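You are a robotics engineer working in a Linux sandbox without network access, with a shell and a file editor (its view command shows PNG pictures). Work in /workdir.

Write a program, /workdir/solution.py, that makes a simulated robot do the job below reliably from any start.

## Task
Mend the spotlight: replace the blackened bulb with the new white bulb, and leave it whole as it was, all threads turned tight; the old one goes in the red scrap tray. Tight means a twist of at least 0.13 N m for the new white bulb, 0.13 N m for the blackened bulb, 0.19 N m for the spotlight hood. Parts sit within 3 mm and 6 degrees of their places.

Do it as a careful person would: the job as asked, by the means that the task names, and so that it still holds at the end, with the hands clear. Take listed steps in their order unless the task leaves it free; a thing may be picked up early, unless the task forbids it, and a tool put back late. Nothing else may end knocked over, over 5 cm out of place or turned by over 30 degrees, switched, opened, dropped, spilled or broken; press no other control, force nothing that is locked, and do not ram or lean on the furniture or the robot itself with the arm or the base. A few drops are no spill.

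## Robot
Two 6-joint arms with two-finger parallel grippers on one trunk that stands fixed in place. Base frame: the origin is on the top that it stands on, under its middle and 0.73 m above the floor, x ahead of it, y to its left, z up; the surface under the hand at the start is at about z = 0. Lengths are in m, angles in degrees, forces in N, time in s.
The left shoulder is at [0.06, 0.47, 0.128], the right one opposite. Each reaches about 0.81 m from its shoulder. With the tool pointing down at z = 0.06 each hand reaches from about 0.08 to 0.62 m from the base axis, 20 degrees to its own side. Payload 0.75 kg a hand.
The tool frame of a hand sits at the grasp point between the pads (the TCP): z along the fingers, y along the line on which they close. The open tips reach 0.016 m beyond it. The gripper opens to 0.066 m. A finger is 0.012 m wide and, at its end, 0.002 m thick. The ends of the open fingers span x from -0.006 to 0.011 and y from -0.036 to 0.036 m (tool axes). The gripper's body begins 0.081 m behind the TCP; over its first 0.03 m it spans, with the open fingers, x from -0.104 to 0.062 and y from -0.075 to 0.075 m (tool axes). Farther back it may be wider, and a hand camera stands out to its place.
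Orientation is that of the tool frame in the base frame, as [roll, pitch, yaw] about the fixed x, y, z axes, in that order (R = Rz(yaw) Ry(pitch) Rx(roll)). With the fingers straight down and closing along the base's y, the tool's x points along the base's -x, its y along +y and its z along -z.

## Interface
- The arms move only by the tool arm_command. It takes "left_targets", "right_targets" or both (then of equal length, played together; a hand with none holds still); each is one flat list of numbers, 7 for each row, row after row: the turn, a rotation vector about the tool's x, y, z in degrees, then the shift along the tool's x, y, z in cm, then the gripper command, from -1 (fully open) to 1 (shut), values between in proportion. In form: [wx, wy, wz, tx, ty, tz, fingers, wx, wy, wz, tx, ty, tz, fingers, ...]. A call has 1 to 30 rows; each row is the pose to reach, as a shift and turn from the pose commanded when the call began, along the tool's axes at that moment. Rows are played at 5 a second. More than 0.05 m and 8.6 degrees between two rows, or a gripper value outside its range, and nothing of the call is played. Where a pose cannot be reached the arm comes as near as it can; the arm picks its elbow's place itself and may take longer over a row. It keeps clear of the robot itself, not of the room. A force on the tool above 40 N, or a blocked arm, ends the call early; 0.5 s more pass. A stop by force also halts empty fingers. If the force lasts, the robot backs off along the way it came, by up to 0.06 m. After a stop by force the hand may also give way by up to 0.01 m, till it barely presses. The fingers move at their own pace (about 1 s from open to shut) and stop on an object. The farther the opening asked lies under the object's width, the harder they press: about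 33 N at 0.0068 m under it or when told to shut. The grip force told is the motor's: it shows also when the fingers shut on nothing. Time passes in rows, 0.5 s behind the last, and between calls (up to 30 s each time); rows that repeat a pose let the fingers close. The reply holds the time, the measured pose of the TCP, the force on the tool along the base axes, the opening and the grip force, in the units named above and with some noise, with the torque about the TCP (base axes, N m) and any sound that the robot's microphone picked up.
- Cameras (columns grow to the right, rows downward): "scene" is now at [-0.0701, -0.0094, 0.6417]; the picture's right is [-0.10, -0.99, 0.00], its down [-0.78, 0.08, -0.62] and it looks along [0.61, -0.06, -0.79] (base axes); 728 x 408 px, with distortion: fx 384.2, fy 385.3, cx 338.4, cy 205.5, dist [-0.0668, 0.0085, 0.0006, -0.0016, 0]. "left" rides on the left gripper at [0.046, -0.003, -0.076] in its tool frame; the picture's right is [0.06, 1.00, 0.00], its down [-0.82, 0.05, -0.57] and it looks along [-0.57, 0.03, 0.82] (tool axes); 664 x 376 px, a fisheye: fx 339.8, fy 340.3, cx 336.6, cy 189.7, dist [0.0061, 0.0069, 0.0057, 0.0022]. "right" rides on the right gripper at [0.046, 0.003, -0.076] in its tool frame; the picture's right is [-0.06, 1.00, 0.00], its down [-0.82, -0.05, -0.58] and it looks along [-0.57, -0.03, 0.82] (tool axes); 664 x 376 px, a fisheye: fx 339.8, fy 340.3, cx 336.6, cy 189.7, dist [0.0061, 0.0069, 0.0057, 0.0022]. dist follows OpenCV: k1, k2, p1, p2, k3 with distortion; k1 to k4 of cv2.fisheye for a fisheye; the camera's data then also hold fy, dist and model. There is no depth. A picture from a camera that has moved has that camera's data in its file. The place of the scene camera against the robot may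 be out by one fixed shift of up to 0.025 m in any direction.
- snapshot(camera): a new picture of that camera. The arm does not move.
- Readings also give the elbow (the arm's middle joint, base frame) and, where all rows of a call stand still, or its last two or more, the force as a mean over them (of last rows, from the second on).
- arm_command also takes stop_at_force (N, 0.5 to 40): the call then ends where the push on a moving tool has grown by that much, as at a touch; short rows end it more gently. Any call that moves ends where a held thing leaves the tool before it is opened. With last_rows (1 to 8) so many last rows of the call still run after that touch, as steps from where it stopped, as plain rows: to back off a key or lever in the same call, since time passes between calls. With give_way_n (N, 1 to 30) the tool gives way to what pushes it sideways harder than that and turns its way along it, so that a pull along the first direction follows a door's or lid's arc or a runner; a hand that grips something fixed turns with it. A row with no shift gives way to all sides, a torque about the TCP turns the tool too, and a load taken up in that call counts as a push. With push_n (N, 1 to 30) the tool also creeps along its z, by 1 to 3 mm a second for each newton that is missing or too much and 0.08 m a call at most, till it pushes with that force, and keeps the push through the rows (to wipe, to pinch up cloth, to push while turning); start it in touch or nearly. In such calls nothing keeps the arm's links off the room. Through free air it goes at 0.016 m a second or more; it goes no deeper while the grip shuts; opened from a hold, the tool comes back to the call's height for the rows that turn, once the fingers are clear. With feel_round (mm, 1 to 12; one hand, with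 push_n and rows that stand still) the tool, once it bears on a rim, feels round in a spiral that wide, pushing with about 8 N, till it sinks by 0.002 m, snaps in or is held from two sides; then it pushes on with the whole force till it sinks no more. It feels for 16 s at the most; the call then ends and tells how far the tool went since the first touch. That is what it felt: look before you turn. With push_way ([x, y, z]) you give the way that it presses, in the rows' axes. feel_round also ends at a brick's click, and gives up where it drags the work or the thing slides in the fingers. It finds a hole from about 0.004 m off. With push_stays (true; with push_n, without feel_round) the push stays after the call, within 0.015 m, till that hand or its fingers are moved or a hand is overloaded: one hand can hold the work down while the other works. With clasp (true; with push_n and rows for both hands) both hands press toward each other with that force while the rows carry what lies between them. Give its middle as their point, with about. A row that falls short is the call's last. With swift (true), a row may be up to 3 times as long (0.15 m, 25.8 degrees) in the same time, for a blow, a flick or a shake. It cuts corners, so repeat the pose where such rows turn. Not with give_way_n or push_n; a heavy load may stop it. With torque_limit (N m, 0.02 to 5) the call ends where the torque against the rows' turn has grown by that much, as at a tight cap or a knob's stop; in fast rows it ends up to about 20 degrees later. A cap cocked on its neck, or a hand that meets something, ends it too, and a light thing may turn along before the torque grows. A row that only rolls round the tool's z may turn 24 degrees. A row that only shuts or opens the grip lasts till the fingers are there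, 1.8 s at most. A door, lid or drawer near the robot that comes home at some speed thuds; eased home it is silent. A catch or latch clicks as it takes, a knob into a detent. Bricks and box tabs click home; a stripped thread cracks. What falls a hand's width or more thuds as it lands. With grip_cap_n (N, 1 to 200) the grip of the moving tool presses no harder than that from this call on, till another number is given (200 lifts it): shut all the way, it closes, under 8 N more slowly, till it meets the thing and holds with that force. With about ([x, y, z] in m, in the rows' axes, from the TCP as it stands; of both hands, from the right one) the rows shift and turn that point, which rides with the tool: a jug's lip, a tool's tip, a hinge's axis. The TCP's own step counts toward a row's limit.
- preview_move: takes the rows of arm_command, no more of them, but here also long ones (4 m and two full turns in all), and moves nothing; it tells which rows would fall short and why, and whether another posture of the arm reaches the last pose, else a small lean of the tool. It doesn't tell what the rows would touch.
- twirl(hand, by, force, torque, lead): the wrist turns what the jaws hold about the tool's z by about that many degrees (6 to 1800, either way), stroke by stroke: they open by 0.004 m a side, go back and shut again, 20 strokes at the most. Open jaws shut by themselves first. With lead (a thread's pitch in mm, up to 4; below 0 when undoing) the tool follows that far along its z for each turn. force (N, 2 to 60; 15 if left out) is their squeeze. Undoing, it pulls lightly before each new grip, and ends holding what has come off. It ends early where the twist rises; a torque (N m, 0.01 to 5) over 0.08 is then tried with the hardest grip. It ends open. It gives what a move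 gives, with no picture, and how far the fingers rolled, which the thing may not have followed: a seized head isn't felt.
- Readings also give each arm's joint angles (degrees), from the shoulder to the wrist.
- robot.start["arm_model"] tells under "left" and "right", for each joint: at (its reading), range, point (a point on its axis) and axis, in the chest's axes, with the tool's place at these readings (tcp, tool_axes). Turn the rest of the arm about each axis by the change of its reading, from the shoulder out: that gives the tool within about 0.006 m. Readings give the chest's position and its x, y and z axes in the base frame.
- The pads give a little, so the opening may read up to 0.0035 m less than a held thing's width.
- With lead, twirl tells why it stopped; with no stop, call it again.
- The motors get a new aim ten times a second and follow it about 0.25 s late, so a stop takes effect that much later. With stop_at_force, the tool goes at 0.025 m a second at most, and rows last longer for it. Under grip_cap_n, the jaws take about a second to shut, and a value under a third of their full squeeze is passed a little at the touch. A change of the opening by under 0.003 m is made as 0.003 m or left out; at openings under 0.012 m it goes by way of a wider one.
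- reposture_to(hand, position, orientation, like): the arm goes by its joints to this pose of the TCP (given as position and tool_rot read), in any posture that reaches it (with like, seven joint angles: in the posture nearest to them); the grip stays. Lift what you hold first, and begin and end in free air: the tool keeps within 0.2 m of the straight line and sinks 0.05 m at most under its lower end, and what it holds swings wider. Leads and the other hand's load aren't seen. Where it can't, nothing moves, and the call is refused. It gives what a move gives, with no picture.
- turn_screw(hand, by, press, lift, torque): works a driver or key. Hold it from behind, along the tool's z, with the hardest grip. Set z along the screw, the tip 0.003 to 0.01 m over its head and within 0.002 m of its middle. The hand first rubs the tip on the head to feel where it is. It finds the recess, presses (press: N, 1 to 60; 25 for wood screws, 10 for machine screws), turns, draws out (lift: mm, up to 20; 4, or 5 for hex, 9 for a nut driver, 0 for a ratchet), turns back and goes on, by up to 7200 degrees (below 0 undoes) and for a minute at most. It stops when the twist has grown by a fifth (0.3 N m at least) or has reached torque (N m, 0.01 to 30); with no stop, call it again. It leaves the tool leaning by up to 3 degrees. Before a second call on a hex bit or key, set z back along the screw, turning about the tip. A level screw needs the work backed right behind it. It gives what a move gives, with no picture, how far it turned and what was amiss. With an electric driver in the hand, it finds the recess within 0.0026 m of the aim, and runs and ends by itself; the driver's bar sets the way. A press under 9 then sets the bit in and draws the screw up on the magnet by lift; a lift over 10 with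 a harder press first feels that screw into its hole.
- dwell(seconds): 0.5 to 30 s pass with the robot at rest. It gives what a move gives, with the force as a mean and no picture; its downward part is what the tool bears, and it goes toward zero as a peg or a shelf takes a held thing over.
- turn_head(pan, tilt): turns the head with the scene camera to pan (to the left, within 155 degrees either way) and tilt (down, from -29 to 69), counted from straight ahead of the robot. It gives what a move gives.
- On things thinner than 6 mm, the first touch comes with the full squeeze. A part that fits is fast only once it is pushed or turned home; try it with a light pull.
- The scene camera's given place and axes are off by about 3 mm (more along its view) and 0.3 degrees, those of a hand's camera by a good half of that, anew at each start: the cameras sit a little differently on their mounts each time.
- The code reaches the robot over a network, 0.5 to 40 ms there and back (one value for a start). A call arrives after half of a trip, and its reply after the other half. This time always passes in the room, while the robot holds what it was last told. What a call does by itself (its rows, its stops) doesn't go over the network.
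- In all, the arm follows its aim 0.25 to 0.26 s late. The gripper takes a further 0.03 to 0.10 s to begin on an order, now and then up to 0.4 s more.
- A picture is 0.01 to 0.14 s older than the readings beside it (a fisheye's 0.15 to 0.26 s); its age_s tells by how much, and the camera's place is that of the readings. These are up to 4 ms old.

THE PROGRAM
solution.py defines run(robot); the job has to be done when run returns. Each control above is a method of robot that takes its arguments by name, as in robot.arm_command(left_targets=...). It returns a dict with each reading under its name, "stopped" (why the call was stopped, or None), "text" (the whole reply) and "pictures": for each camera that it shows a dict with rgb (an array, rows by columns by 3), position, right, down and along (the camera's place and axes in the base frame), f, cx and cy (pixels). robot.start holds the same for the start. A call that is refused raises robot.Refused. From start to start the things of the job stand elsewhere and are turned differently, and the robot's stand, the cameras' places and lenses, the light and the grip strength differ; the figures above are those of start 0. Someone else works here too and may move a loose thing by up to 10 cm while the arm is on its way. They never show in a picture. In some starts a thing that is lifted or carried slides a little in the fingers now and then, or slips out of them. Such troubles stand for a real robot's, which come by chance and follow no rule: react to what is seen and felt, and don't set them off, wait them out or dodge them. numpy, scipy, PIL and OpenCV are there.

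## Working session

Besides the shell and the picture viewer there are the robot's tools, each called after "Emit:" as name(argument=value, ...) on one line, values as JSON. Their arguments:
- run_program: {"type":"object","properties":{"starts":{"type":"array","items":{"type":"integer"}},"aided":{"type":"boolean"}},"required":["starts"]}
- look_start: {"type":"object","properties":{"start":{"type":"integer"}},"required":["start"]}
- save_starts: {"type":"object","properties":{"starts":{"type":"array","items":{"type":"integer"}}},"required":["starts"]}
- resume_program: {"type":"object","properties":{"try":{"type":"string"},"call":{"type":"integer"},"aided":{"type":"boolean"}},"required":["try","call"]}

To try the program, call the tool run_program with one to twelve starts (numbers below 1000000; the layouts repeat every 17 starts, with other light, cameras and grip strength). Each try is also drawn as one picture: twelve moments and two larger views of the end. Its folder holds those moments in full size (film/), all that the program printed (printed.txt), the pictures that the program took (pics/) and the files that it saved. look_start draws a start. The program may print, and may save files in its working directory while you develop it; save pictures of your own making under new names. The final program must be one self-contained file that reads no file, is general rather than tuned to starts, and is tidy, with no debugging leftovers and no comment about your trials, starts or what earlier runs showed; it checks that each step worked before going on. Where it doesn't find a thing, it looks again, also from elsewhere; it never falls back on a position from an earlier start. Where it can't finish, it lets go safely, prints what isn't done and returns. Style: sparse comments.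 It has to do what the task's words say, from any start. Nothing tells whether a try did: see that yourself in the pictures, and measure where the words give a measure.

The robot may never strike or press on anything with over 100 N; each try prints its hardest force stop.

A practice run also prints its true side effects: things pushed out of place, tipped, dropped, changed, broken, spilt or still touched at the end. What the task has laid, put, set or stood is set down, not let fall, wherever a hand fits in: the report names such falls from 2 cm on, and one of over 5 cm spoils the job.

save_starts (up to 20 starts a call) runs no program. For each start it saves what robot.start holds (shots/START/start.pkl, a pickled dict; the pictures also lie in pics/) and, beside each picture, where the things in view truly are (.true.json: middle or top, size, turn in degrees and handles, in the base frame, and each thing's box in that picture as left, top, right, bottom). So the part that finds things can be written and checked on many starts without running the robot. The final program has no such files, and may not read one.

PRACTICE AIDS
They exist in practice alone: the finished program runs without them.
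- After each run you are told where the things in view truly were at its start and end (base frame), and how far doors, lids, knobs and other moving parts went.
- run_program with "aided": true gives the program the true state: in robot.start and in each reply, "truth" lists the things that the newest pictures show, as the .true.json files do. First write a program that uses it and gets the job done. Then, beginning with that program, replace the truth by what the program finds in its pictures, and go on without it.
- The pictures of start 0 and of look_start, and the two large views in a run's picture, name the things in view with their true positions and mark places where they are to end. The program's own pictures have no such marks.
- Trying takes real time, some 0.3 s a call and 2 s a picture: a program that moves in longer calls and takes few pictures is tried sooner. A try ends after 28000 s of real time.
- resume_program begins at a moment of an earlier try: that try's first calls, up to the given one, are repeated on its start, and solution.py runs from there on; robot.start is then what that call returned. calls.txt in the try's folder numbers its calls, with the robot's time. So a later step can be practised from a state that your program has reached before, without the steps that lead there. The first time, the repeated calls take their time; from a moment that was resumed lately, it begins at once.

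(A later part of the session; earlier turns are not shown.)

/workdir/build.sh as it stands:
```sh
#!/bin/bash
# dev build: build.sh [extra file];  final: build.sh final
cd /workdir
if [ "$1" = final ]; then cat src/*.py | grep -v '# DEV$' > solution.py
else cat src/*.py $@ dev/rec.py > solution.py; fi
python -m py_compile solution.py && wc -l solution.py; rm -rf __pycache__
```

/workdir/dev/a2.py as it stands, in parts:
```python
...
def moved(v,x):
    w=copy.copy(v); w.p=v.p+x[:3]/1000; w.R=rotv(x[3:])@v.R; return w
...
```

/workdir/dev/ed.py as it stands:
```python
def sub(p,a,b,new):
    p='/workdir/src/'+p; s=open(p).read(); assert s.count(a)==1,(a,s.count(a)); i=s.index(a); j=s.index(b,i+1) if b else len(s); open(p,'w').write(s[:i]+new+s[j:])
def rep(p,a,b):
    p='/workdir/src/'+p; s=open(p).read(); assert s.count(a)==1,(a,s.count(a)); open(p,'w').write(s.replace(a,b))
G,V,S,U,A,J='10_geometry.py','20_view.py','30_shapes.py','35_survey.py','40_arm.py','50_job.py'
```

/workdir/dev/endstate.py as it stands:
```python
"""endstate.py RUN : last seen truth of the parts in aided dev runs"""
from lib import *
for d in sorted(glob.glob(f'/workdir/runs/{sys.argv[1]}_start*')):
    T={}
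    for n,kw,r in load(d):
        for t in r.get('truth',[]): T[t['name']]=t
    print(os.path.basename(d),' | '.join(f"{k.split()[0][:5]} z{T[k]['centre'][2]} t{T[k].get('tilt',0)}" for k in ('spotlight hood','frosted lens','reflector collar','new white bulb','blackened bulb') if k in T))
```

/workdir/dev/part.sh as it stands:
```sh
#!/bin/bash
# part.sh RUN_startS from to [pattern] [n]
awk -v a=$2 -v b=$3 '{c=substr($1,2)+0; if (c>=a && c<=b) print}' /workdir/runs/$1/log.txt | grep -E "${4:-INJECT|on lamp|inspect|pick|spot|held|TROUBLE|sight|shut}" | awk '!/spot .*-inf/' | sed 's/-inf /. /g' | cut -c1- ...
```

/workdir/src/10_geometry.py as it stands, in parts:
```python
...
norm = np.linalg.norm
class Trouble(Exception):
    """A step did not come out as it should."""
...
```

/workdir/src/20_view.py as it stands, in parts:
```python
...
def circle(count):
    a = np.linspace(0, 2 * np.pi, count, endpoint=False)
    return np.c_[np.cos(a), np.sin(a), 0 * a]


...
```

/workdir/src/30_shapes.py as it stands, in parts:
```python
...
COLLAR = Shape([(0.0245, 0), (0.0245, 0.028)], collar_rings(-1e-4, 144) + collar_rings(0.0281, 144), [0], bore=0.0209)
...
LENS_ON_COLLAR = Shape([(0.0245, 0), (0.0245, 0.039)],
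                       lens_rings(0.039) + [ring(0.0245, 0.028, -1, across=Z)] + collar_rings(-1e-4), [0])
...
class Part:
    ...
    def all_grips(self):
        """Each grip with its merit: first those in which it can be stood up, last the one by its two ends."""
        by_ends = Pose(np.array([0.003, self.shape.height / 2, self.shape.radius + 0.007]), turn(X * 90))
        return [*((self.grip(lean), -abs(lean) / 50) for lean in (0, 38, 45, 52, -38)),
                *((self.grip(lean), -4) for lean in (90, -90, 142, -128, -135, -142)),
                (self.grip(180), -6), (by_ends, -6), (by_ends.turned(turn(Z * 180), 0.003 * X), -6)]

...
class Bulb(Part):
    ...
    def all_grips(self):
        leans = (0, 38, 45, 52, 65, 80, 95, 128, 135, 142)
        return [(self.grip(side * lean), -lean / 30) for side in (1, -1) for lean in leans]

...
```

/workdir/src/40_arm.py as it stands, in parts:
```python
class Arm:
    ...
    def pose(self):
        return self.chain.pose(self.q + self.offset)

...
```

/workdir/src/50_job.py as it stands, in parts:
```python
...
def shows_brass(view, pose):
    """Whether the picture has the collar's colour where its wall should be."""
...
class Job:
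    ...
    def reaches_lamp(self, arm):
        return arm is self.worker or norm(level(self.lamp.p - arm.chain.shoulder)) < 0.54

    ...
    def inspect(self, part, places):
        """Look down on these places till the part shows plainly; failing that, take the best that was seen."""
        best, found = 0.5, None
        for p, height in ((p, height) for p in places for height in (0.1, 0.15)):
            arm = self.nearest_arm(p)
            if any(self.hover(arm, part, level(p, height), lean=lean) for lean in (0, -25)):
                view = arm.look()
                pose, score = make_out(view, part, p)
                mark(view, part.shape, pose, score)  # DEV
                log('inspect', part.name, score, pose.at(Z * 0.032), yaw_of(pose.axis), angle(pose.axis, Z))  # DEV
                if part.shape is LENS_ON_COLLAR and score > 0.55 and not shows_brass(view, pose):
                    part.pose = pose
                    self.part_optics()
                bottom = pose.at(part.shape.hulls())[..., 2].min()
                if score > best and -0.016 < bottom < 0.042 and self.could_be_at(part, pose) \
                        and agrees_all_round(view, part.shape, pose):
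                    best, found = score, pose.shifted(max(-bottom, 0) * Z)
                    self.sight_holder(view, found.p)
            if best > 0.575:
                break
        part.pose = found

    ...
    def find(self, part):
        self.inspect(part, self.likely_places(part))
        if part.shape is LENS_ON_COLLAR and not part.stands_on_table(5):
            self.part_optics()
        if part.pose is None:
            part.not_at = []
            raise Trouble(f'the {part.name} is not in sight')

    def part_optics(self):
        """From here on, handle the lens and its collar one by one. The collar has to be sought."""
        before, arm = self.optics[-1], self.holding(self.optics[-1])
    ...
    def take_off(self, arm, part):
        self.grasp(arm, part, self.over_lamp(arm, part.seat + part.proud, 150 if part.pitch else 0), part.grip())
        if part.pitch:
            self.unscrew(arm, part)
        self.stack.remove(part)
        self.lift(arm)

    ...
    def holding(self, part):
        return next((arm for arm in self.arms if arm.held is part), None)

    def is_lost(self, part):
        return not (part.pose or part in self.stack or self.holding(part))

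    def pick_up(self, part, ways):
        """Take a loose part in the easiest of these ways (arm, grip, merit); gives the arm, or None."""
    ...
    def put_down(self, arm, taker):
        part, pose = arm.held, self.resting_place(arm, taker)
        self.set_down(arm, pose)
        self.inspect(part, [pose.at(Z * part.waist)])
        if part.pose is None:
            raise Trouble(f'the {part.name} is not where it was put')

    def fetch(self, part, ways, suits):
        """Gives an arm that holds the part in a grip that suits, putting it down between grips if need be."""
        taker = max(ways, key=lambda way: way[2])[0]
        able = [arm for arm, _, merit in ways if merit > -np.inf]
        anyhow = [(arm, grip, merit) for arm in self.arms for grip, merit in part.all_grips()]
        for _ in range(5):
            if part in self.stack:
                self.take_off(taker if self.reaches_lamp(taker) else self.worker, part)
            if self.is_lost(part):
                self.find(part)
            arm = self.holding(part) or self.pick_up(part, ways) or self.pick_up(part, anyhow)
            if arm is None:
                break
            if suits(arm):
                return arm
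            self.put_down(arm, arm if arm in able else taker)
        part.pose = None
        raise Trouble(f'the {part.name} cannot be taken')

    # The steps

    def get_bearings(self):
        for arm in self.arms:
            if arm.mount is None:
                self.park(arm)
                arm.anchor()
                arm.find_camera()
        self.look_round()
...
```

```bash
cd /workdir/dev; cp -r ../src /tmp/src_ctx10; cat > e10.py <<'E'
from ed import *
rep(J,"""                if part.shape is LENS_ON_COLLAR and score > 0.55 and not shows_brass(view, pose):
                    part.pose = pose
                    self.part_optics()
""","""                if part.shape in (COLLAR, LENS_ON_COLLAR) and not shows_brass(view, pose):
                    if part.shape is LENS_ON_COLLAR and score > 0.55:
                        part.pose = pose
                        self.part_optics()
                    continue
""")
rep(J,"""            part.not_at = []
            raise Trouble(f'the {part.name} is not in sight')
""","""            part.not_at = []
            raise Trouble(f'the {part.name} is not in sight')
        for other in filter(self.is_lost, self.parts):
            self.inspect(other, part.pose.p + 0.05 * circle(6))
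""")
sub(J,"    def fetch(self, part, ways, suits):","    # The steps",'''    def pick_up_anyhow(self, part):
        return self.pick_up(part, [(arm, grip, merit) for arm in self.arms for grip, merit in part.all_grips()])

    def make_room(self, part):
        """Move away a loose part that lies next to this one; tells whether any could be moved."""
        for other in self.parts:
            if other not in self.stack + [part] and other.pose and norm(other.pose.p - part.pose.p) < 0.08:
                arm = self.pick_up_anyhow(other)
                if arm:
                    self.put_down(arm, arm)
                    return True
        return False

    def fetch(self, part, ways, suits):
        """Gives an arm that holds the part in a grip that suits, putting it down between grips if need be."""
        taker = max(ways, key=lambda way: way[2])[0]
        able = [arm for arm, _, merit in ways if merit > -np.inf]
        for _ in range(5):
            if part in self.stack:
                self.take_off(taker if self.reaches_lamp(taker) else self.worker, part)
            if self.is_lost(part):
                self.find(part)
            arm = self.holding(part) or self.pick_up(part, ways) or self.pick_up_anyhow(part)
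            if arm and suits(arm):
                return arm
            if arm:
                self.put_down(arm, arm if arm in able else taker)
            elif not self.make_room(part):
                break
        part.pose = None
        raise Trouble(f'the {part.name} cannot be taken')

''')
E
python e10.py; cd ..; cat dev/v.py dev/lensdrop.py; ./build.sh dev/v.py dev/lensdrop.py; cat src/40_arm.py
```

```text
SEED = 1
PFIRST = 0.65

# dev: lose the lens-on-collar from carrying height
_lift = Job.lift
_HD = {}
def _losing_lift(self, arm):
    if not _HD:
        _HD['rng'] = rng = np.random.default_rng(int(abs(self.robot.start['left_position'][0]) * 1e4) + SEED)
        _HD['n'] = 1 if rng.random() < PFIRST else 2
    rng = _HD['rng']
    _lift(self, arm)
    if arm.held.shape is LENS_ON_COLLAR:
        _HD['n'] -= 1
        if _HD['n'] == 0:
            over = norm(level(arm.pose.p - self.lamp.p)) < 0.03
            to = next(self.free_spots(arm, arm)) if over else self.lamp.p
            try:
                arm.move(arm.pose.turned(turn(heading(rng.uniform(0, 360)) * rng.uniform(3, 20)), arm.pose.p).shifted(unit(level(to - arm.pose.p)) * rng.uniform(0.01, 0.1)))
            except Trouble:
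                pass
            log('INJECT drop', over, arm.pose.p - self.lamp.p, angle(arm.pose.axis, -Z))
            arm.jaws(0.066); self.robot.dwell(seconds=1); arm.jaws(0)
            raise Trouble('drop')
Job.lift = _losing_lift
1806 solution.py


class Arm:
    """One arm. Its pose is that of its readings, corrected by what its camera has shown."""

    FRICTION = np.array([0.17, 0.75, 0.35, 0.08, 0.12, 0.1])
    OPEN, CRUISE = 0.066, 0.17

    def __init__(self, robot, side):
        self.robot, self.side = robot, side
        self.chain = Chain(robot.start['arm_model'][side], np.array(robot.start['chest position']))
        self.read(robot.start)
        self.aim, self.stopped, self.opening = self.q.copy(), None, self.OPEN
        self.offset, self.sag, self.lead = np.zeros((3, 6))
        self.mount = self.held = self.grip = None

    def read(self, reply):
        def value(name):
            return np.array(reply[f'{self.side}_{name}'], float)
        self.reading = Pose(value('position'), Rotation.from_euler('xyz', value('tool_rot'), degrees=True).as_matrix())
        rough = value('joint angles')[self.chain.moving]
        fine = self.chain.follow(*self.reading, rough)
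        self.q = rough if fine is None else fine
        self.force, self.twist = value('wrist_force'), -value('wrist_torque') @ self.reading.axis
        self.width = float(value('gripper_width'))

    @property
    def pose(self):
        return self.chain.pose(self.q + self.offset)

    @property
    def load(self):
        """The pose of the held part."""
        return self.pose @ self.grip

    @property
    def tip_height(self):
        """How far the fingertips are above the held part's lower end."""
        return self.grip.local(0.016 * Z)[2]

    @property
    def wrist(self):
        """How far the wrist is rolled in the sense that tightens."""
        return self.q[5] * self.chain.sense

    @property
    def has_lost_hold(self):
        return self.held is not None and self.width < 0.01

    def solve(self, pose):
        q = self.chain.solve(*pose)
        return None if q is None else q - self.offset

    def send(self, rows, aim, **options):
        grip = float(np.clip(1 - 2 * self.opening / self.OPEN, -1, 1))
        targets = [float(x) for row in rows for x in (*row, grip)]
        reply = self.robot.arm_command(**{self.side + '_targets': targets}, **options)
        self.read(reply)
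        self.stopped = reply['stopped'] or ('out of reach' if 'out of reach' in reply['text'] else None)
        self.aim = self.q.copy() if self.stopped else aim
        if self.has_lost_hold and np.any(rows):
            raise Trouble(f'the {self.held.name} has slipped out of the fingers')
        return not self.stopped

    def play(self, aims, **options):
        for first in range(0, len(aims), 20):
            batch = aims[first:first + 20]
            p0, R0 = self.chain.pose(self.aim)
            rows = [np.r_[turn_vector(R0.T @ R), 100 * R0.T @ (p - p0)] for p, R in map(self.chain.pose, batch)]
            if not self.send(rows, batch[-1], **options):
                return False
        return True

    def path(self, goal, stride):
        """Joint angles along the straight way to goal, the wrist rolling evenly."""
        (p0, R0), (p1, R1) = self.chain.pose(self.q), self.chain.pose(goal)
        count = int(max(norm(p1 - p0) / stride, angle(R0[:, 2], R1[:, 2]) / 5)) + 1
        while True:
            q, way = self.q, [self.q]
            for part in np.linspace(0, 1, count + 1)[1:]:
                q = self.chain.follow(p0 + (p1 - p0) * part, swing(R0[:, 2], R1[:, 2], part) @ R0, q)
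                if q is None or count > 300:
                    raise Trouble(f'the {self.side} arm has no straight way to its goal')
                way.append(np.r_[q[:5], self.q[5] + (goal[5] - self.q[5]) * part])
            facings = [self.chain.pose(q).R for q in way]
            widest = max(norm(turn_vector(a.T @ b)) for a, b in zip(facings, facings[1:]))
            if widest < 6:
                return way
            count = int(count * widest / 5.8) + 1

    def move(self, pose, stride=0.03, aside=(0, 0), rest=False):
        """One straight move; the aim makes up for each joint's sag and leads it by its friction.

        aside is a small level shift that is left to the wrist, whose joints stick least.
        With rest, the other joints are left without a lead, so that they don't creep."""
        goal = self.solve(pose)
        if goal is None:
            raise Trouble(f'the {self.side} arm does not reach {np.round(pose.p, 3)}')
        if not self.stopped:
            self.sag = self.aim - self.lead - self.q
        self.lead[:3] *= not rest
        here, _, points, axes = self.chain.frames(goal)
        levers = np.cross(axes, here - points)[3:5, :2].T
        self.sag[3:5] += np.degrees(np.linalg.pinv(levers, 0.1) @ aside[:2])
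        way, aims = self.path(goal, stride), []
        for before, q in zip(way, way[1:]):
            self.lead = np.clip(self.lead + 12 * self.FRICTION * (q - before), -self.FRICTION, self.FRICTION)
            aims.append(q + self.sag + self.lead)
        if not self.play(aims):
            raise Trouble(f'the {self.side} arm was stopped: {self.stopped}')

    def miss(self, pose):
        """How far the fingers, or the lower end of what they hold, are from where pose would put them."""
        point = self.grip.p if self.held else np.zeros(3)
        return pose.at(point) - self.pose.at(point)

    def settle(self, pose, within=0.0006):
        for _ in range(12):
            miss = self.miss(pose)
            if norm(miss[:2]) > max(within, 0.002) or abs(miss[2]) > max(within, 0.0013) \
                    or norm(turn_vector(pose.R.T @ self.pose.R)) > 1.2:
                self.move(pose, 0.01)
                log('  settle', -1000 * self.miss(pose), turn_vector(self.pose.R @ pose.R.T), self.force)  # DEV
            elif norm(miss[:2]) > within:
                self.move(self.pose, aside=0.8 * miss, rest=True)
                log('  trim', -1000 * self.miss(pose), turn_vector(self.pose.R @ pose.R.T), self.force)  # DEV
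            else:
                break

    def feel(self, by, force, line=None):
        """Go up or down that far in short steps, unless something resists with that force; tells whether it did.

        With line, a pose, the tool is kept plumb with it."""
        start, sign = self.pose.p[2], np.sign(by)
        for _ in range(int(abs(by) / 0.001) + 12):
            if sign * (self.pose.p[2] - start - by) > 0:
                return False
            self.move(self.pose.shifted(sign * 0.002 * Z), aside=0.7 * self.miss(line or self.pose))
            log('  feel', -1000 * self.miss(line or self.pose)[:2], 1000 * (self.pose.p[2] - start), self.force)  # DEV
            if -sign * self.force[2] > force:
                break
        return True

    def above(self, pose):
        """The pose at carrying height, righted and drawn in as far as is needed to reach it."""
        raised, inward = level(pose.p, max(pose.p[2], self.CRUISE)), unit(level(self.chain.shoulder - pose.p))
        options = [Pose(raised + by * inward, swing(pose.axis, -Z, part) @ pose.R).spun(spin)
                   for part, by, spin in product((0, 0.25, 0.5, 1), np.arange(0, 0.1, 0.01), (0, 12, -12))]
        return next((option for option in options if self.solve(option) is not None), options[0])

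    def rise(self):
        if self.pose.p[2] < self.CRUISE - 0.01:
            self.move(self.above(self.pose), 0.02)

    def travel(self, goal):
        """Go over everything on the table, and round the head's post."""
        self.rise()
        here, there = self.pose, self.above(goal)
        run = level(there.p - here.p)
        part = -here.p @ run / max(run @ run, 1e-9)
        nearest = level(here.p) + part * run
        if 0 < part < 1 and norm(nearest) < 0.14:
            self.move(self.above(Pose(0.16 * unit(nearest), swing(here.axis, there.axis, part) @ here.R)))
        self.move(there)
        if norm(there.p - goal.p) > 0.002:
            self.move(goal, 0.015)

    def anchor(self):
        """Make the commanded pose a known one."""
        p, R = self.chain.pose(self.aim)
        orientation = Rotation.from_matrix(R).as_euler('xyz', degrees=True)
        like = np.zeros(7)
        like[self.chain.moving] = self.aim
        self.read(self.robot.reposture_to(hand=self.side, position=p.tolist(), orientation=orientation.tolist(),
                                          like=like.tolist()))

    def jaws(self, opening, **options):
        self.opening = opening
        return self.send([np.zeros(6)], self.aim, **options)

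    def roll(self, by, advance=0.0, pace=20.0, **options):
        count = int(abs(by) / pace) + 1
        rows = [np.array([0, 0, by, 0, 0, 100 * advance]) * (i + 1) / count for i in range(count)]
        aim = self.aim + np.eye(6)[5] * by * self.chain.sense
        p, R = self.chain.pose(aim)
        done = self.send(rows, self.chain.follow(p + advance * R[:, 2], R, aim), **options)
        log('  roll', by, self.wrist, self.twist, self.force, self.width, 1000 * self.pose.p)  # DEV
        return done

    def pause(self, seconds=0.5):
        self.read(self.robot.dwell(seconds=seconds))

    def snapshot(self):
        self.pause()
        return View(self.robot.snapshot(camera=self.side)['pictures'][self.side])

    def find_camera(self):
        """Place the camera on the hand by the outline of the open fingers."""
        view = self.snapshot()
        view.p, view.R = given = self.reading.inverse() @ Pose(view.p, view.R)
        fingers, score = locate(view, FINGERS, [standing((0, 0, 0))], 0.006, (0.003, 0.2))
        log('fingers', self.side, 1000 * fingers.p, score)  # DEV
        if score < 0.5:
            raise Trouble(f'the {self.side} camera does not show the fingers')
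        self.mount = fingers.inverse() @ given

    def look(self):
        view = self.snapshot()
        view.p, view.R = self.pose @ self.mount
        view.blank(*(self.pose.at(finger_hull(side, self.width)) for side in (1, -1)))
        keep(view, self)  # DEV
        return view
```

Emit:
run_program(starts=[411,420,423,425,426,427,428,429,430,431], aided=true)

```text
start 411: the program ran to its end; ended at 1228 s after 871 calls; force stops 0; side effects: none; picture: runs/048_start411/film.png
truly, at the start (base frame, m): swivel spotlight middle [0.349, -0.057, 0.034], turned -103.0 degrees; frosted lens middle [0.305, -0.047, 0.099], turned -103.0 degrees; new white bulb middle [0.283, -0.248, 0.023], turned -151.0 degrees; spotlight hood middle [0.305, -0.047, 0.086], turned -103.0 degrees; dud tray top [0.201, 0.15, 0.004], turned -59.0 degrees; bulb board middle [0.257, -0.228, 0.015], turned -79.0 degrees; red scrap tray middle [0.201, 0.15, 0.015], turned -59.0 degrees; leaflet middle [0.602, -0.034, 0.133], turned -90.0 degrees
truly, at the end (base frame, m): 
Trying to take off the lens and collar: drop
Trying to take off the lens and collar: the lens has come off its collar
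Trying to take off the lens and collar: the collar is not in sight
Trying to take off the lens and collar: the collar is not in sight
Trying to take off the lens and collar: the collar is not in sight
Trying to take off the lens and collar: the collar is not in sight
Trying to take off the lens and collar: the collar is not in sight
Trying to take off the lens and collar: the lens is not where it was
Not done: take off the lens and collar, put the blackened bulb in the tray, screw the new bulb in, put the collar and lens back, screw the hood on, clear the hands

start 420: the program ran to its end; ended at 1051 s after 722 calls; force stops 0; side effects: none; picture: runs/048_start420/film.png
truly, at the start (base frame, m): swivel spotlight middle [0.179, -0.137, 0.034], turned -65.0 degrees; frosted lens middle [0.138, -0.156, 0.099], turned -65.0 degrees; new white bulb middle [0.211, -0.383, 0.019], turned -115.0 degrees; spotlight hood middle [0.138, -0.156, 0.086], turned -65.0 degrees; dud tray top [0.246, 0.094, 0.004], turned -94.0 degrees; yellow napkin middle [0.287, 0.492, 0.023], its own corners [[0.274, 0.502, 0.007], [0.323, 0.427, 0.005], [0.292, 0.456, 0.046], [0.3, 0.544, 0.005]], 15% lying open; white linen tub middle [0.3, 0.495, 0.015], turned -90.0 degrees; bulb board middle [0.254, -0.318, 0.015], turned -87.0 degrees; leaflet middle [0.543, -0.097, 0.133], turned -94.0 degrees; red scrap tray middle [0.246, 0.094, 0.015], turned -94.0 degrees
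truly, at the end (base frame, m): swivel spotlight middle [0.179, -0.137, 0.034], turned -65.0 degrees; reflector collar middle [0.206, -0.226, 0.029], turned 157.0 degrees; frosted lens middle [0.238, -0.247, 0.009], turned 170.0 degrees; new white bulb middle [0.211, -0.383, 0.019], turned -115.0 degrees; spotlight hood middle [0.343, -0.054, 0.026], turned -93.0 degrees; blackened bulb middle [0.138, -0.156, 0.058], turned -65.0 degrees; dud tray top [0.246, 0.094, 0.004], turned -94.0 degrees; yellow napkin middle [0.287, 0.492, 0.023], its own corners [[0.274, 0.502, 0.007], [0.323, 0.427, 0.005], [0.292, 0.456, 0.046], [0.3, 0.544, 0.005]], 15% lying open; white linen tub middle [0.3, 0.495, 0.015], turned -90.0 degrees; bulb board middle [0.254, -0.318, 0.015], turned -87.0 degrees; red scrap tray middle [0.246, 0.094, 0.015], turned -94.0 degrees
Trying to take off the lens and collar: drop
Trying to take off the lens and collar: the lens has come off its collar
Trying to take off the lens and collar: the lens cannot be taken
Trying to take off the lens and collar: the lens is not in sight
Trying to take off the lens and collar: the lens is not in sight
Trying to take off the lens and collar: the lens is not in sight
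Trying to take off the lens and collar: the lens is not in sight
Trying to take off the lens and collar: the lens is not in sight
Not done: take off the lens and collar, put the blackened bulb in the tray, screw the new bulb in, put the collar and lens back, screw the hood on, clear the hands

start 423: the program ran to its end; ended at 2054 s after 1523 calls; force stops 0; side effects: none; picture: runs/048_start423/film.png
truly, at the start (base frame, m): swivel spotlight middle [0.223, -0.041, 0.034], turned -74.0 degrees; frosted lens middle [0.18, -0.053, 0.099], turned -74.0 degrees; new white bulb middle [0.234, -0.264, 0.019], turned -101.0 degrees; spotlight hood middle [0.18, -0.053, 0.086], turned -74.0 degrees; dud tray top [0.233, 0.189, 0.004], turned -109.0 degrees; bulb board middle [0.282, -0.244, 0.015], turned -86.0 degrees; red scrap tray middle [0.233, 0.189, 0.015], turned -109.0 degrees; leaflet middle [0.579, 0.003, 0.133], turned -94.0 degrees
truly, at the end (base frame, m): swivel spotlight middle [0.223, -0.041, 0.034], turned -74.0 degrees; reflector collar middle [0.179, -0.054, 0.082], turned 172.0 degrees; frosted lens middle [0.18, -0.053, 0.099], turned -156.0 degrees; spotlight hood middle [0.18, -0.054, 0.086], turned -74.0 degrees; blackened bulb middle [0.258, 0.226, 0.019], turned -163.0 degrees; dud tray top [0.233, 0.189, 0.004], turned -109.0 degrees; yellow napkin middle [0.287, 0.592, 0.023], its own corners [[0.274, 0.602, 0.007], [0.323, 0.527, 0.005], [0.292, 0.556, 0.046], [0.3, 0.644, 0.005]], 15% lying open; white linen tub middle [0.3, 0.595, 0.015], turned -90.0 degrees; bulb board middle [0.282, -0.244, 0.015], turned -86.0 degrees; red scrap tray middle [0.233, 0.189, 0.015], turned -109.0 degrees
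Trying to take off the lens and collar: drop
Trying to take off the lens and collar: the lens has come off its collar
Trying to put the collar and lens back: the lens cannot be taken
Trying to put the collar and lens back: the lens cannot be taken

start 425: the program ran to its end; ended at 861 s after 586 calls; force stops 0; side effects: none; picture: runs/048_start425/film.png
truly, at the start (base frame, m): swivel spotlight middle [0.333, -0.043, 0.034], turned -86.0 degrees; frosted lens middle [0.288, -0.046, 0.099], turned -86.0 degrees; new white bulb middle [0.183, -0.178, 0.019], turned -165.0 degrees; spotlight hood middle [0.288, -0.046, 0.086], turned -86.0 degrees; dud tray top [0.21, 0.185, 0.004], turned -92.0 degrees; bulb board middle [0.242, -0.212, 0.015], turned -88.0 degrees; red scrap tray middle [0.21, 0.185, 0.015], turned -92.0 degrees; leaflet middle [0.56, 0.01, 0.133], turned -91.0 degrees
truly, at the end (base frame, m): 
Trying to take off the lens and collar: drop
Trying to take off the lens and collar: the lens has come off its collar
Trying to take off the lens and collar: there is no room to put the lens down
Trying to take off the lens and collar: there is no room to put the lens down
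Trying to take off the lens and collar: there is no room to put the lens down
Trying to take off the lens and collar: there is no room to put the lens down
Trying to take off the lens and collar: there is no room to put the lens down
Trying to take off the lens and collar: there is no room to put the lens down
Not done: take off the lens and collar, put the blackened bulb in the tray, screw the new bulb in, put the collar and lens back, screw the hood on, clear the hands

start 426: the program ran to its end; ended at 1420 s after 844 calls; force stops 0; side effects: spot lens on the floor; picture: runs/048_start426/film.png
truly, at the start (base frame, m): swivel spotlight middle [0.165, -0.058, 0.034], turned -90.0 degrees; frosted lens middle [0.12, -0.058, 0.099], turned -90.0 degrees; new white bulb middle [0.215, -0.256, 0.018], turned -43.0 degrees; spotlight hood middle [0.12, -0.058, 0.086], turned -90.0 degrees; dud tray top [0.287, 0.208, 0.004], turned -95.0 degrees; bulb board middle [0.271, -0.258, 0.015], turned -74.0 degrees; leaflet middle [0.56, 0.023, 0.133], turned -106.0 degrees; red scrap tray middle [0.287, 0.208, 0.015], turned -95.0 degrees
truly, at the end (base frame, m): swivel spotlight middle [0.165, -0.058, 0.034], turned -90.0 degrees; reflector collar middle [0.107, -0.147, 0.023], turned -84.0 degrees; new white bulb middle [0.215, -0.256, 0.018], turned -43.0 degrees; spotlight hood middle [0.343, -0.046, 0.026], turned -105.0 degrees; blackened bulb middle [0.12, -0.058, 0.058], turned -90.0 degrees; dud tray top [0.287, 0.208, 0.004], turned -95.0 degrees; yellow napkin middle [0.287, 0.592, 0.023], its own corners [[0.274, 0.602, 0.007], [0.323, 0.527, 0.005], [0.292, 0.556, 0.046], [0.3, 0.644, 0.005]], 15% lying open; white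 linen tub middle [0.3, 0.595, 0.015], turned -90.0 degrees; bulb board middle [0.271, -0.258, 0.015], turned -74.0 degrees; red scrap tray middle [0.287, 0.208, 0.015], turned -95.0 degrees
Trying to take off the lens and collar: drop
Trying to take off the lens and collar: the lens has come off its collar
Trying to take off the lens and collar: the lens cannot be taken
Trying to take off the lens and collar: the lens is not in sight
Trying to take off the lens and collar: the lens is not in sight
Trying to take off the lens and collar: the lens is not in sight
Trying to take off the lens and collar: the lens is not in sight
Trying to take off the lens and collar: the lens is not in sight
Not done: take off the lens and collar, put the blackened bulb in the tray, screw the new bulb in, put the collar and lens back, screw the hood on, clear the hands

start 427: the program ran to its end; ended at 801 s after 611 calls; force stops 1, the hardest at 44 N; side effects: none; picture: runs/048_start427/film.png
truly, at the start (base frame, m): swivel spotlight middle [0.2, -0.02, 0.034], turned -86.0 degrees; frosted lens middle [0.155, -0.023, 0.099], turned -86.0 degrees; new white bulb middle [0.295, -0.182, 0.018], turned -96.0 degrees; spotlight hood middle [0.155, -0.023, 0.086], turned -86.0 degrees; dud tray top [0.234, 0.191, 0.004], turned -59.0 degrees; bulb board middle [0.278, -0.238, 0.015], turned -115.0 degrees; leaflet middle [0.512, 0.008, 0.133], turned -90.0 degrees; red scrap tray middle [0.234, 0.191, 0.015], turned -59.0 degrees
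truly, at the end (base frame, m): swivel spotlight middle [0.199, -0.021, 0.034], turned -85.0 degrees; frosted lens middle [0.155, -0.024, 0.099], turned -152.0 degrees; spotlight hood middle [0.154, -0.025, 0.086], turned -95.0 degrees; blackened bulb middle [0.246, 0.218, 0.019], turned -119.0 degrees; dud tray top [0.234, 0.191, 0.004], turned -59.0 degrees; yellow napkin middle [0.287, 0.592, 0.023], its own corners [[0.274, 0.602, 0.007], [0.323, 0.527, 0.005], [0.292, 0.556, 0.046], [0.3, 0.644, 0.005]], 15% lying open; white linen tub middle [0.3, 0.595, 0.015], turned -90.0 degrees; bulb board middle [0.278, -0.238, 0.015], turned -115.0 degrees; red scrap tray middle [0.234, 0.191, 0.015], turned -59.0 degrees
Trying to take off the lens and collar: drop
Trying to take off the lens and collar: the lens has come off its collar
Trying to take off the lens and collar: the right arm was stopped: stopped in row 3 (right hand): the force on the tool passed its limit at 44 N (the readings are from after the stop); the commanded pose is now the measured one

start 428: the program ran to its end; ended at 978 s after 766 calls; force stops 0; side effects: none; picture: runs/048_start428/film.png
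truly, at the start (base frame, m): swivel spotlight middle [0.349, -0.057, 0.034], turned -103.0 degrees; frosted lens middle [0.305, -0.047, 0.099], turned -103.0 degrees; new white bulb middle [0.283, -0.248, 0.023], turned -151.0 degrees; spotlight hood middle [0.305, -0.047, 0.086], turned -103.0 degrees; dud tray top [0.201, 0.15, 0.004], turned -59.0 degrees; bulb board middle [0.257, -0.228, 0.015], turned -79.0 degrees; red scrap tray middle [0.201, 0.15, 0.015], turned -59.0 degrees; leaflet middle [0.602, -0.034, 0.133], turned -90.0 degrees
truly, at the end (base frame, m): swivel spotlight middle [0.347, -0.059, 0.034], turned -102.0 degrees; frosted lens middle [0.303, -0.051, 0.099], turned 117.0 degrees; new white bulb middle [0.303, -0.05, 0.058], turned -62.0 degrees; spotlight hood middle [0.303, -0.05, 0.086], turned -115.0 degrees; blackened bulb middle [0.204, 0.159, 0.019], turned -25.0 degrees; dud tray top [0.201, 0.151, 0.004], turned -59.0 degrees; yellow napkin middle [0.287, 0.592, 0.023], its own corners [[0.274, 0.602, 0.007], [0.323, 0.527, 0.005], [0.292, 0.556, 0.046], [0.3, 0.644, 0.005]], 15% lying open; white linen tub middle [0.3, 0.595, 0.015], turned -90.0 degrees; bulb board middle [0.257, -0.228, 0.015], turned -79.0 degrees; red scrap tray middle [0.201, 0.151, 0.015], turned -59.0 degrees
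Trying to put the collar and lens back: drop
Trying to put the collar and lens back: the lens has come off its collar
Trying to put the collar and lens back: the right arm was stopped: stopped in row 1 (right hand): the held thing left the tool; the commanded pose is now the measured one
Trying to put the collar and lens back: the right arm was stopped: stopped in row 5 (right hand): the held thing left the tool; the commanded pose is now the measured one

start 429: the program ran to its end; ended at 938 s after 636 calls; force stops 0; side effects: none; picture: runs/048_start429/film.png
truly, at the start (base frame, m): swivel spotlight middle [0.16, 0.169, 0.034], turned -112.0 degrees; frosted lens middle [0.118, 0.186, 0.099], turned -112.0 degrees; new white bulb middle [0.289, -0.043, 0.023], turned 82.0 degrees; spotlight hood middle [0.118, 0.186, 0.086], turned -112.0 degrees; dud tray top [0.272, 0.414, 0.004], turned -72.0 degrees; red scrap tray middle [0.272, 0.414, 0.015], turned -72.0 degrees; leaflet middle [0.523, 0.055, 0.133], turned -96.0 degrees
truly, at the end (base frame, m): swivel spotlight middle [0.16, 0.169, 0.034], turned -112.0 degrees; reflector collar middle [0.131, 0.354, 0.025], turned -113.0 degrees; frosted lens middle [0.175, 0.266, 0.015], turned -148.0 degrees; new white bulb middle [0.289, -0.043, 0.023], turned 82.0 degrees; spotlight hood middle [0.323, 0.088, 0.026], turned -85.0 degrees; blackened bulb middle [0.118, 0.186, 0.058], turned -112.0 degrees; dud tray top [0.272, 0.414, 0.004], turned -72.0 degrees; red scrap tray middle [0.272, 0.414, 0.015], turned -72.0 degrees; yellow napkin middle [0.287, 0.792, 0.023], its own corners [[0.274, 0.802, 0.007], [0.323, 0.727, 0.005], [0.292, 0.756, 0.046], [0.3, 0.844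, 0.005]], 15% lying open; white linen tub middle [0.3, 0.795, 0.015], turned -90.0 degrees
Trying to take off the lens and collar: drop
Trying to take off the lens and collar: the lens has come off its collar
Trying to take off the lens and collar: the collar cannot be taken
Trying to take off the lens and collar: the collar cannot be taken
Trying to take off the lens and collar: the collar cannot be taken
Trying to take off the lens and collar: the collar cannot be taken
Trying to take off the lens and collar: the collar cannot be taken
Trying to take off the lens and collar: the collar cannot be taken
Not done: take off the lens and collar, put the blackened bulb in the tray, screw the new bulb in, put the collar and lens back, screw the hood on, clear the hands

start 430: the program ran to its end; ended at 1640 s after 1256 calls; force stops 0; side effects: none; picture: runs/048_start430/film.png
truly, at the start (base frame, m): swivel spotlight middle [0.311, -0.023, 0.034], turned -96.0 degrees; frosted lens middle [0.266, -0.019, 0.099], turned -96.0 degrees; new white bulb middle [0.301, -0.199, 0.015], turned -110.0 degrees; spotlight hood middle [0.266, -0.019, 0.086], turned -96.0 degrees; dud tray top [0.288, 0.179, 0.004], turned -70.0 degrees; red scrap tray middle [0.288, 0.179, 0.015], turned -70.0 degrees; bulb board middle [0.208, -0.236, 0.015], turned -69.0 degrees; leaflet middle [0.573, -0.023, 0.133], turned -99.0 degrees
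truly, at the end (base frame, m): swivel spotlight middle [0.309, -0.025, 0.034], turned -95.0 degrees; reflector collar middle [0.264, -0.022, 0.082], turned 25.0 degrees; frosted lens middle [0.264, -0.022, 0.099], turned -168.0 degrees; spotlight hood middle [0.264, -0.022, 0.086], turned -115.0 degrees; blackened bulb middle [0.279, 0.181, 0.019], turned -65.0 degrees; dud tray top [0.288, 0.179, 0.004], turned -70.0 degrees; yellow napkin middle [0.287, 0.592, 0.023], its own corners [[0.274, 0.602, 0.007], [0.323, 0.527, 0.005], [0.292, 0.556, 0.046], [0.3, 0.644, 0.005]], 15% lying open; white linen tub middle [0.3, 0.595, 0.015], turned -90.0 degrees; bulb board middle [0.208, -0.236, 0.015], turned -69.0 degrees; red scrap tray middle [0.288, 0.179, 0.015], turned -70.0 degrees
Trying to take off the lens and collar: drop
Trying to take off the lens and collar: the lens has come off its collar
Trying to put the collar and lens back: the lens is not where it was
Trying to put the collar and lens back: the right arm was stopped: stopped in row 4 (right hand): the held thing left the tool; the commanded pose is now the measured one
Trying to put the collar and lens back: the right arm was stopped: stopped in row 8 (right hand): the held thing left the tool; the commanded pose is now the measured one

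start 431: the program ran to its end; ended at 1159 s after 715 calls; force stops 0; side effects: none; picture: runs/048_start431/film.png
truly, at the start (base frame, m): swivel spotlight middle [0.302, -0.016, 0.034], turned -95.0 degrees; frosted lens middle [0.257, -0.012, 0.099], turned -95.0 degrees; new white bulb middle [0.173, -0.197, 0.018], turned 19.0 degrees; spotlight hood middle [0.257, -0.012, 0.086], turned -95.0 degrees; dud tray top [0.25, 0.246, 0.004], turned -110.0 degrees; leaflet middle [0.529, 0.015, 0.133], turned -89.0 degrees; bulb board middle [0.225, -0.187, 0.015], turned -99.0 degrees; red scrap tray middle [0.25, 0.246, 0.015], turned -110.0 degrees
truly, at the end (base frame, m): swivel spotlight middle [0.302, -0.016, 0.034], turned -95.0 degrees; reflector collar middle [0.243, -0.127, 0.019], turned -77.0 degrees; frosted lens middle [0.247, -0.092, 0.03], turned -88.0 degrees; new white bulb middle [0.173, -0.197, 0.018], turned 19.0 degrees; spotlight hood middle [0.352, -0.246, 0.026], turned -141.0 degrees; blackened bulb middle [0.257, -0.012, 0.058], turned -95.0 degrees; dud tray top [0.25, 0.246, 0.004], turned -110.0 degrees; yellow napkin middle [0.237, 0.642, 0.023], its own corners [[0.224, 0.652, 0.007], [0.273, 0.577, 0.005], [0.242, 0.606, 0.046], [0.25, 0.694, 0.005]], 15% lying open; white linen tub middle [0.25, 0.645, 0.015], turned -90.0 degrees; red scrap tray middle [0.25, 0.246, 0.015], turned -110.0 degrees; bulb board middle [0.225, -0.187, 0.015], turned -99.0 degrees
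Trying to take off the lens and collar: drop
Trying to take off the lens and collar: the lens has come off its collar
Trying to take off the lens and collar: the lens is not in sight
Trying to take off the lens and collar: the lens is not in sight
Trying to take off the lens and collar: the lens is not in sight
Trying to take off the lens and collar: the lens is not in sight
Trying to take off the lens and collar: the lens cannot be taken
Trying to take off the lens and collar: the lens is not in sight
Not done: take off the lens and collar, put the blackened bulb in the tray, screw the new bulb in, put the collar and lens back, screw the hood on, clear the hands
```

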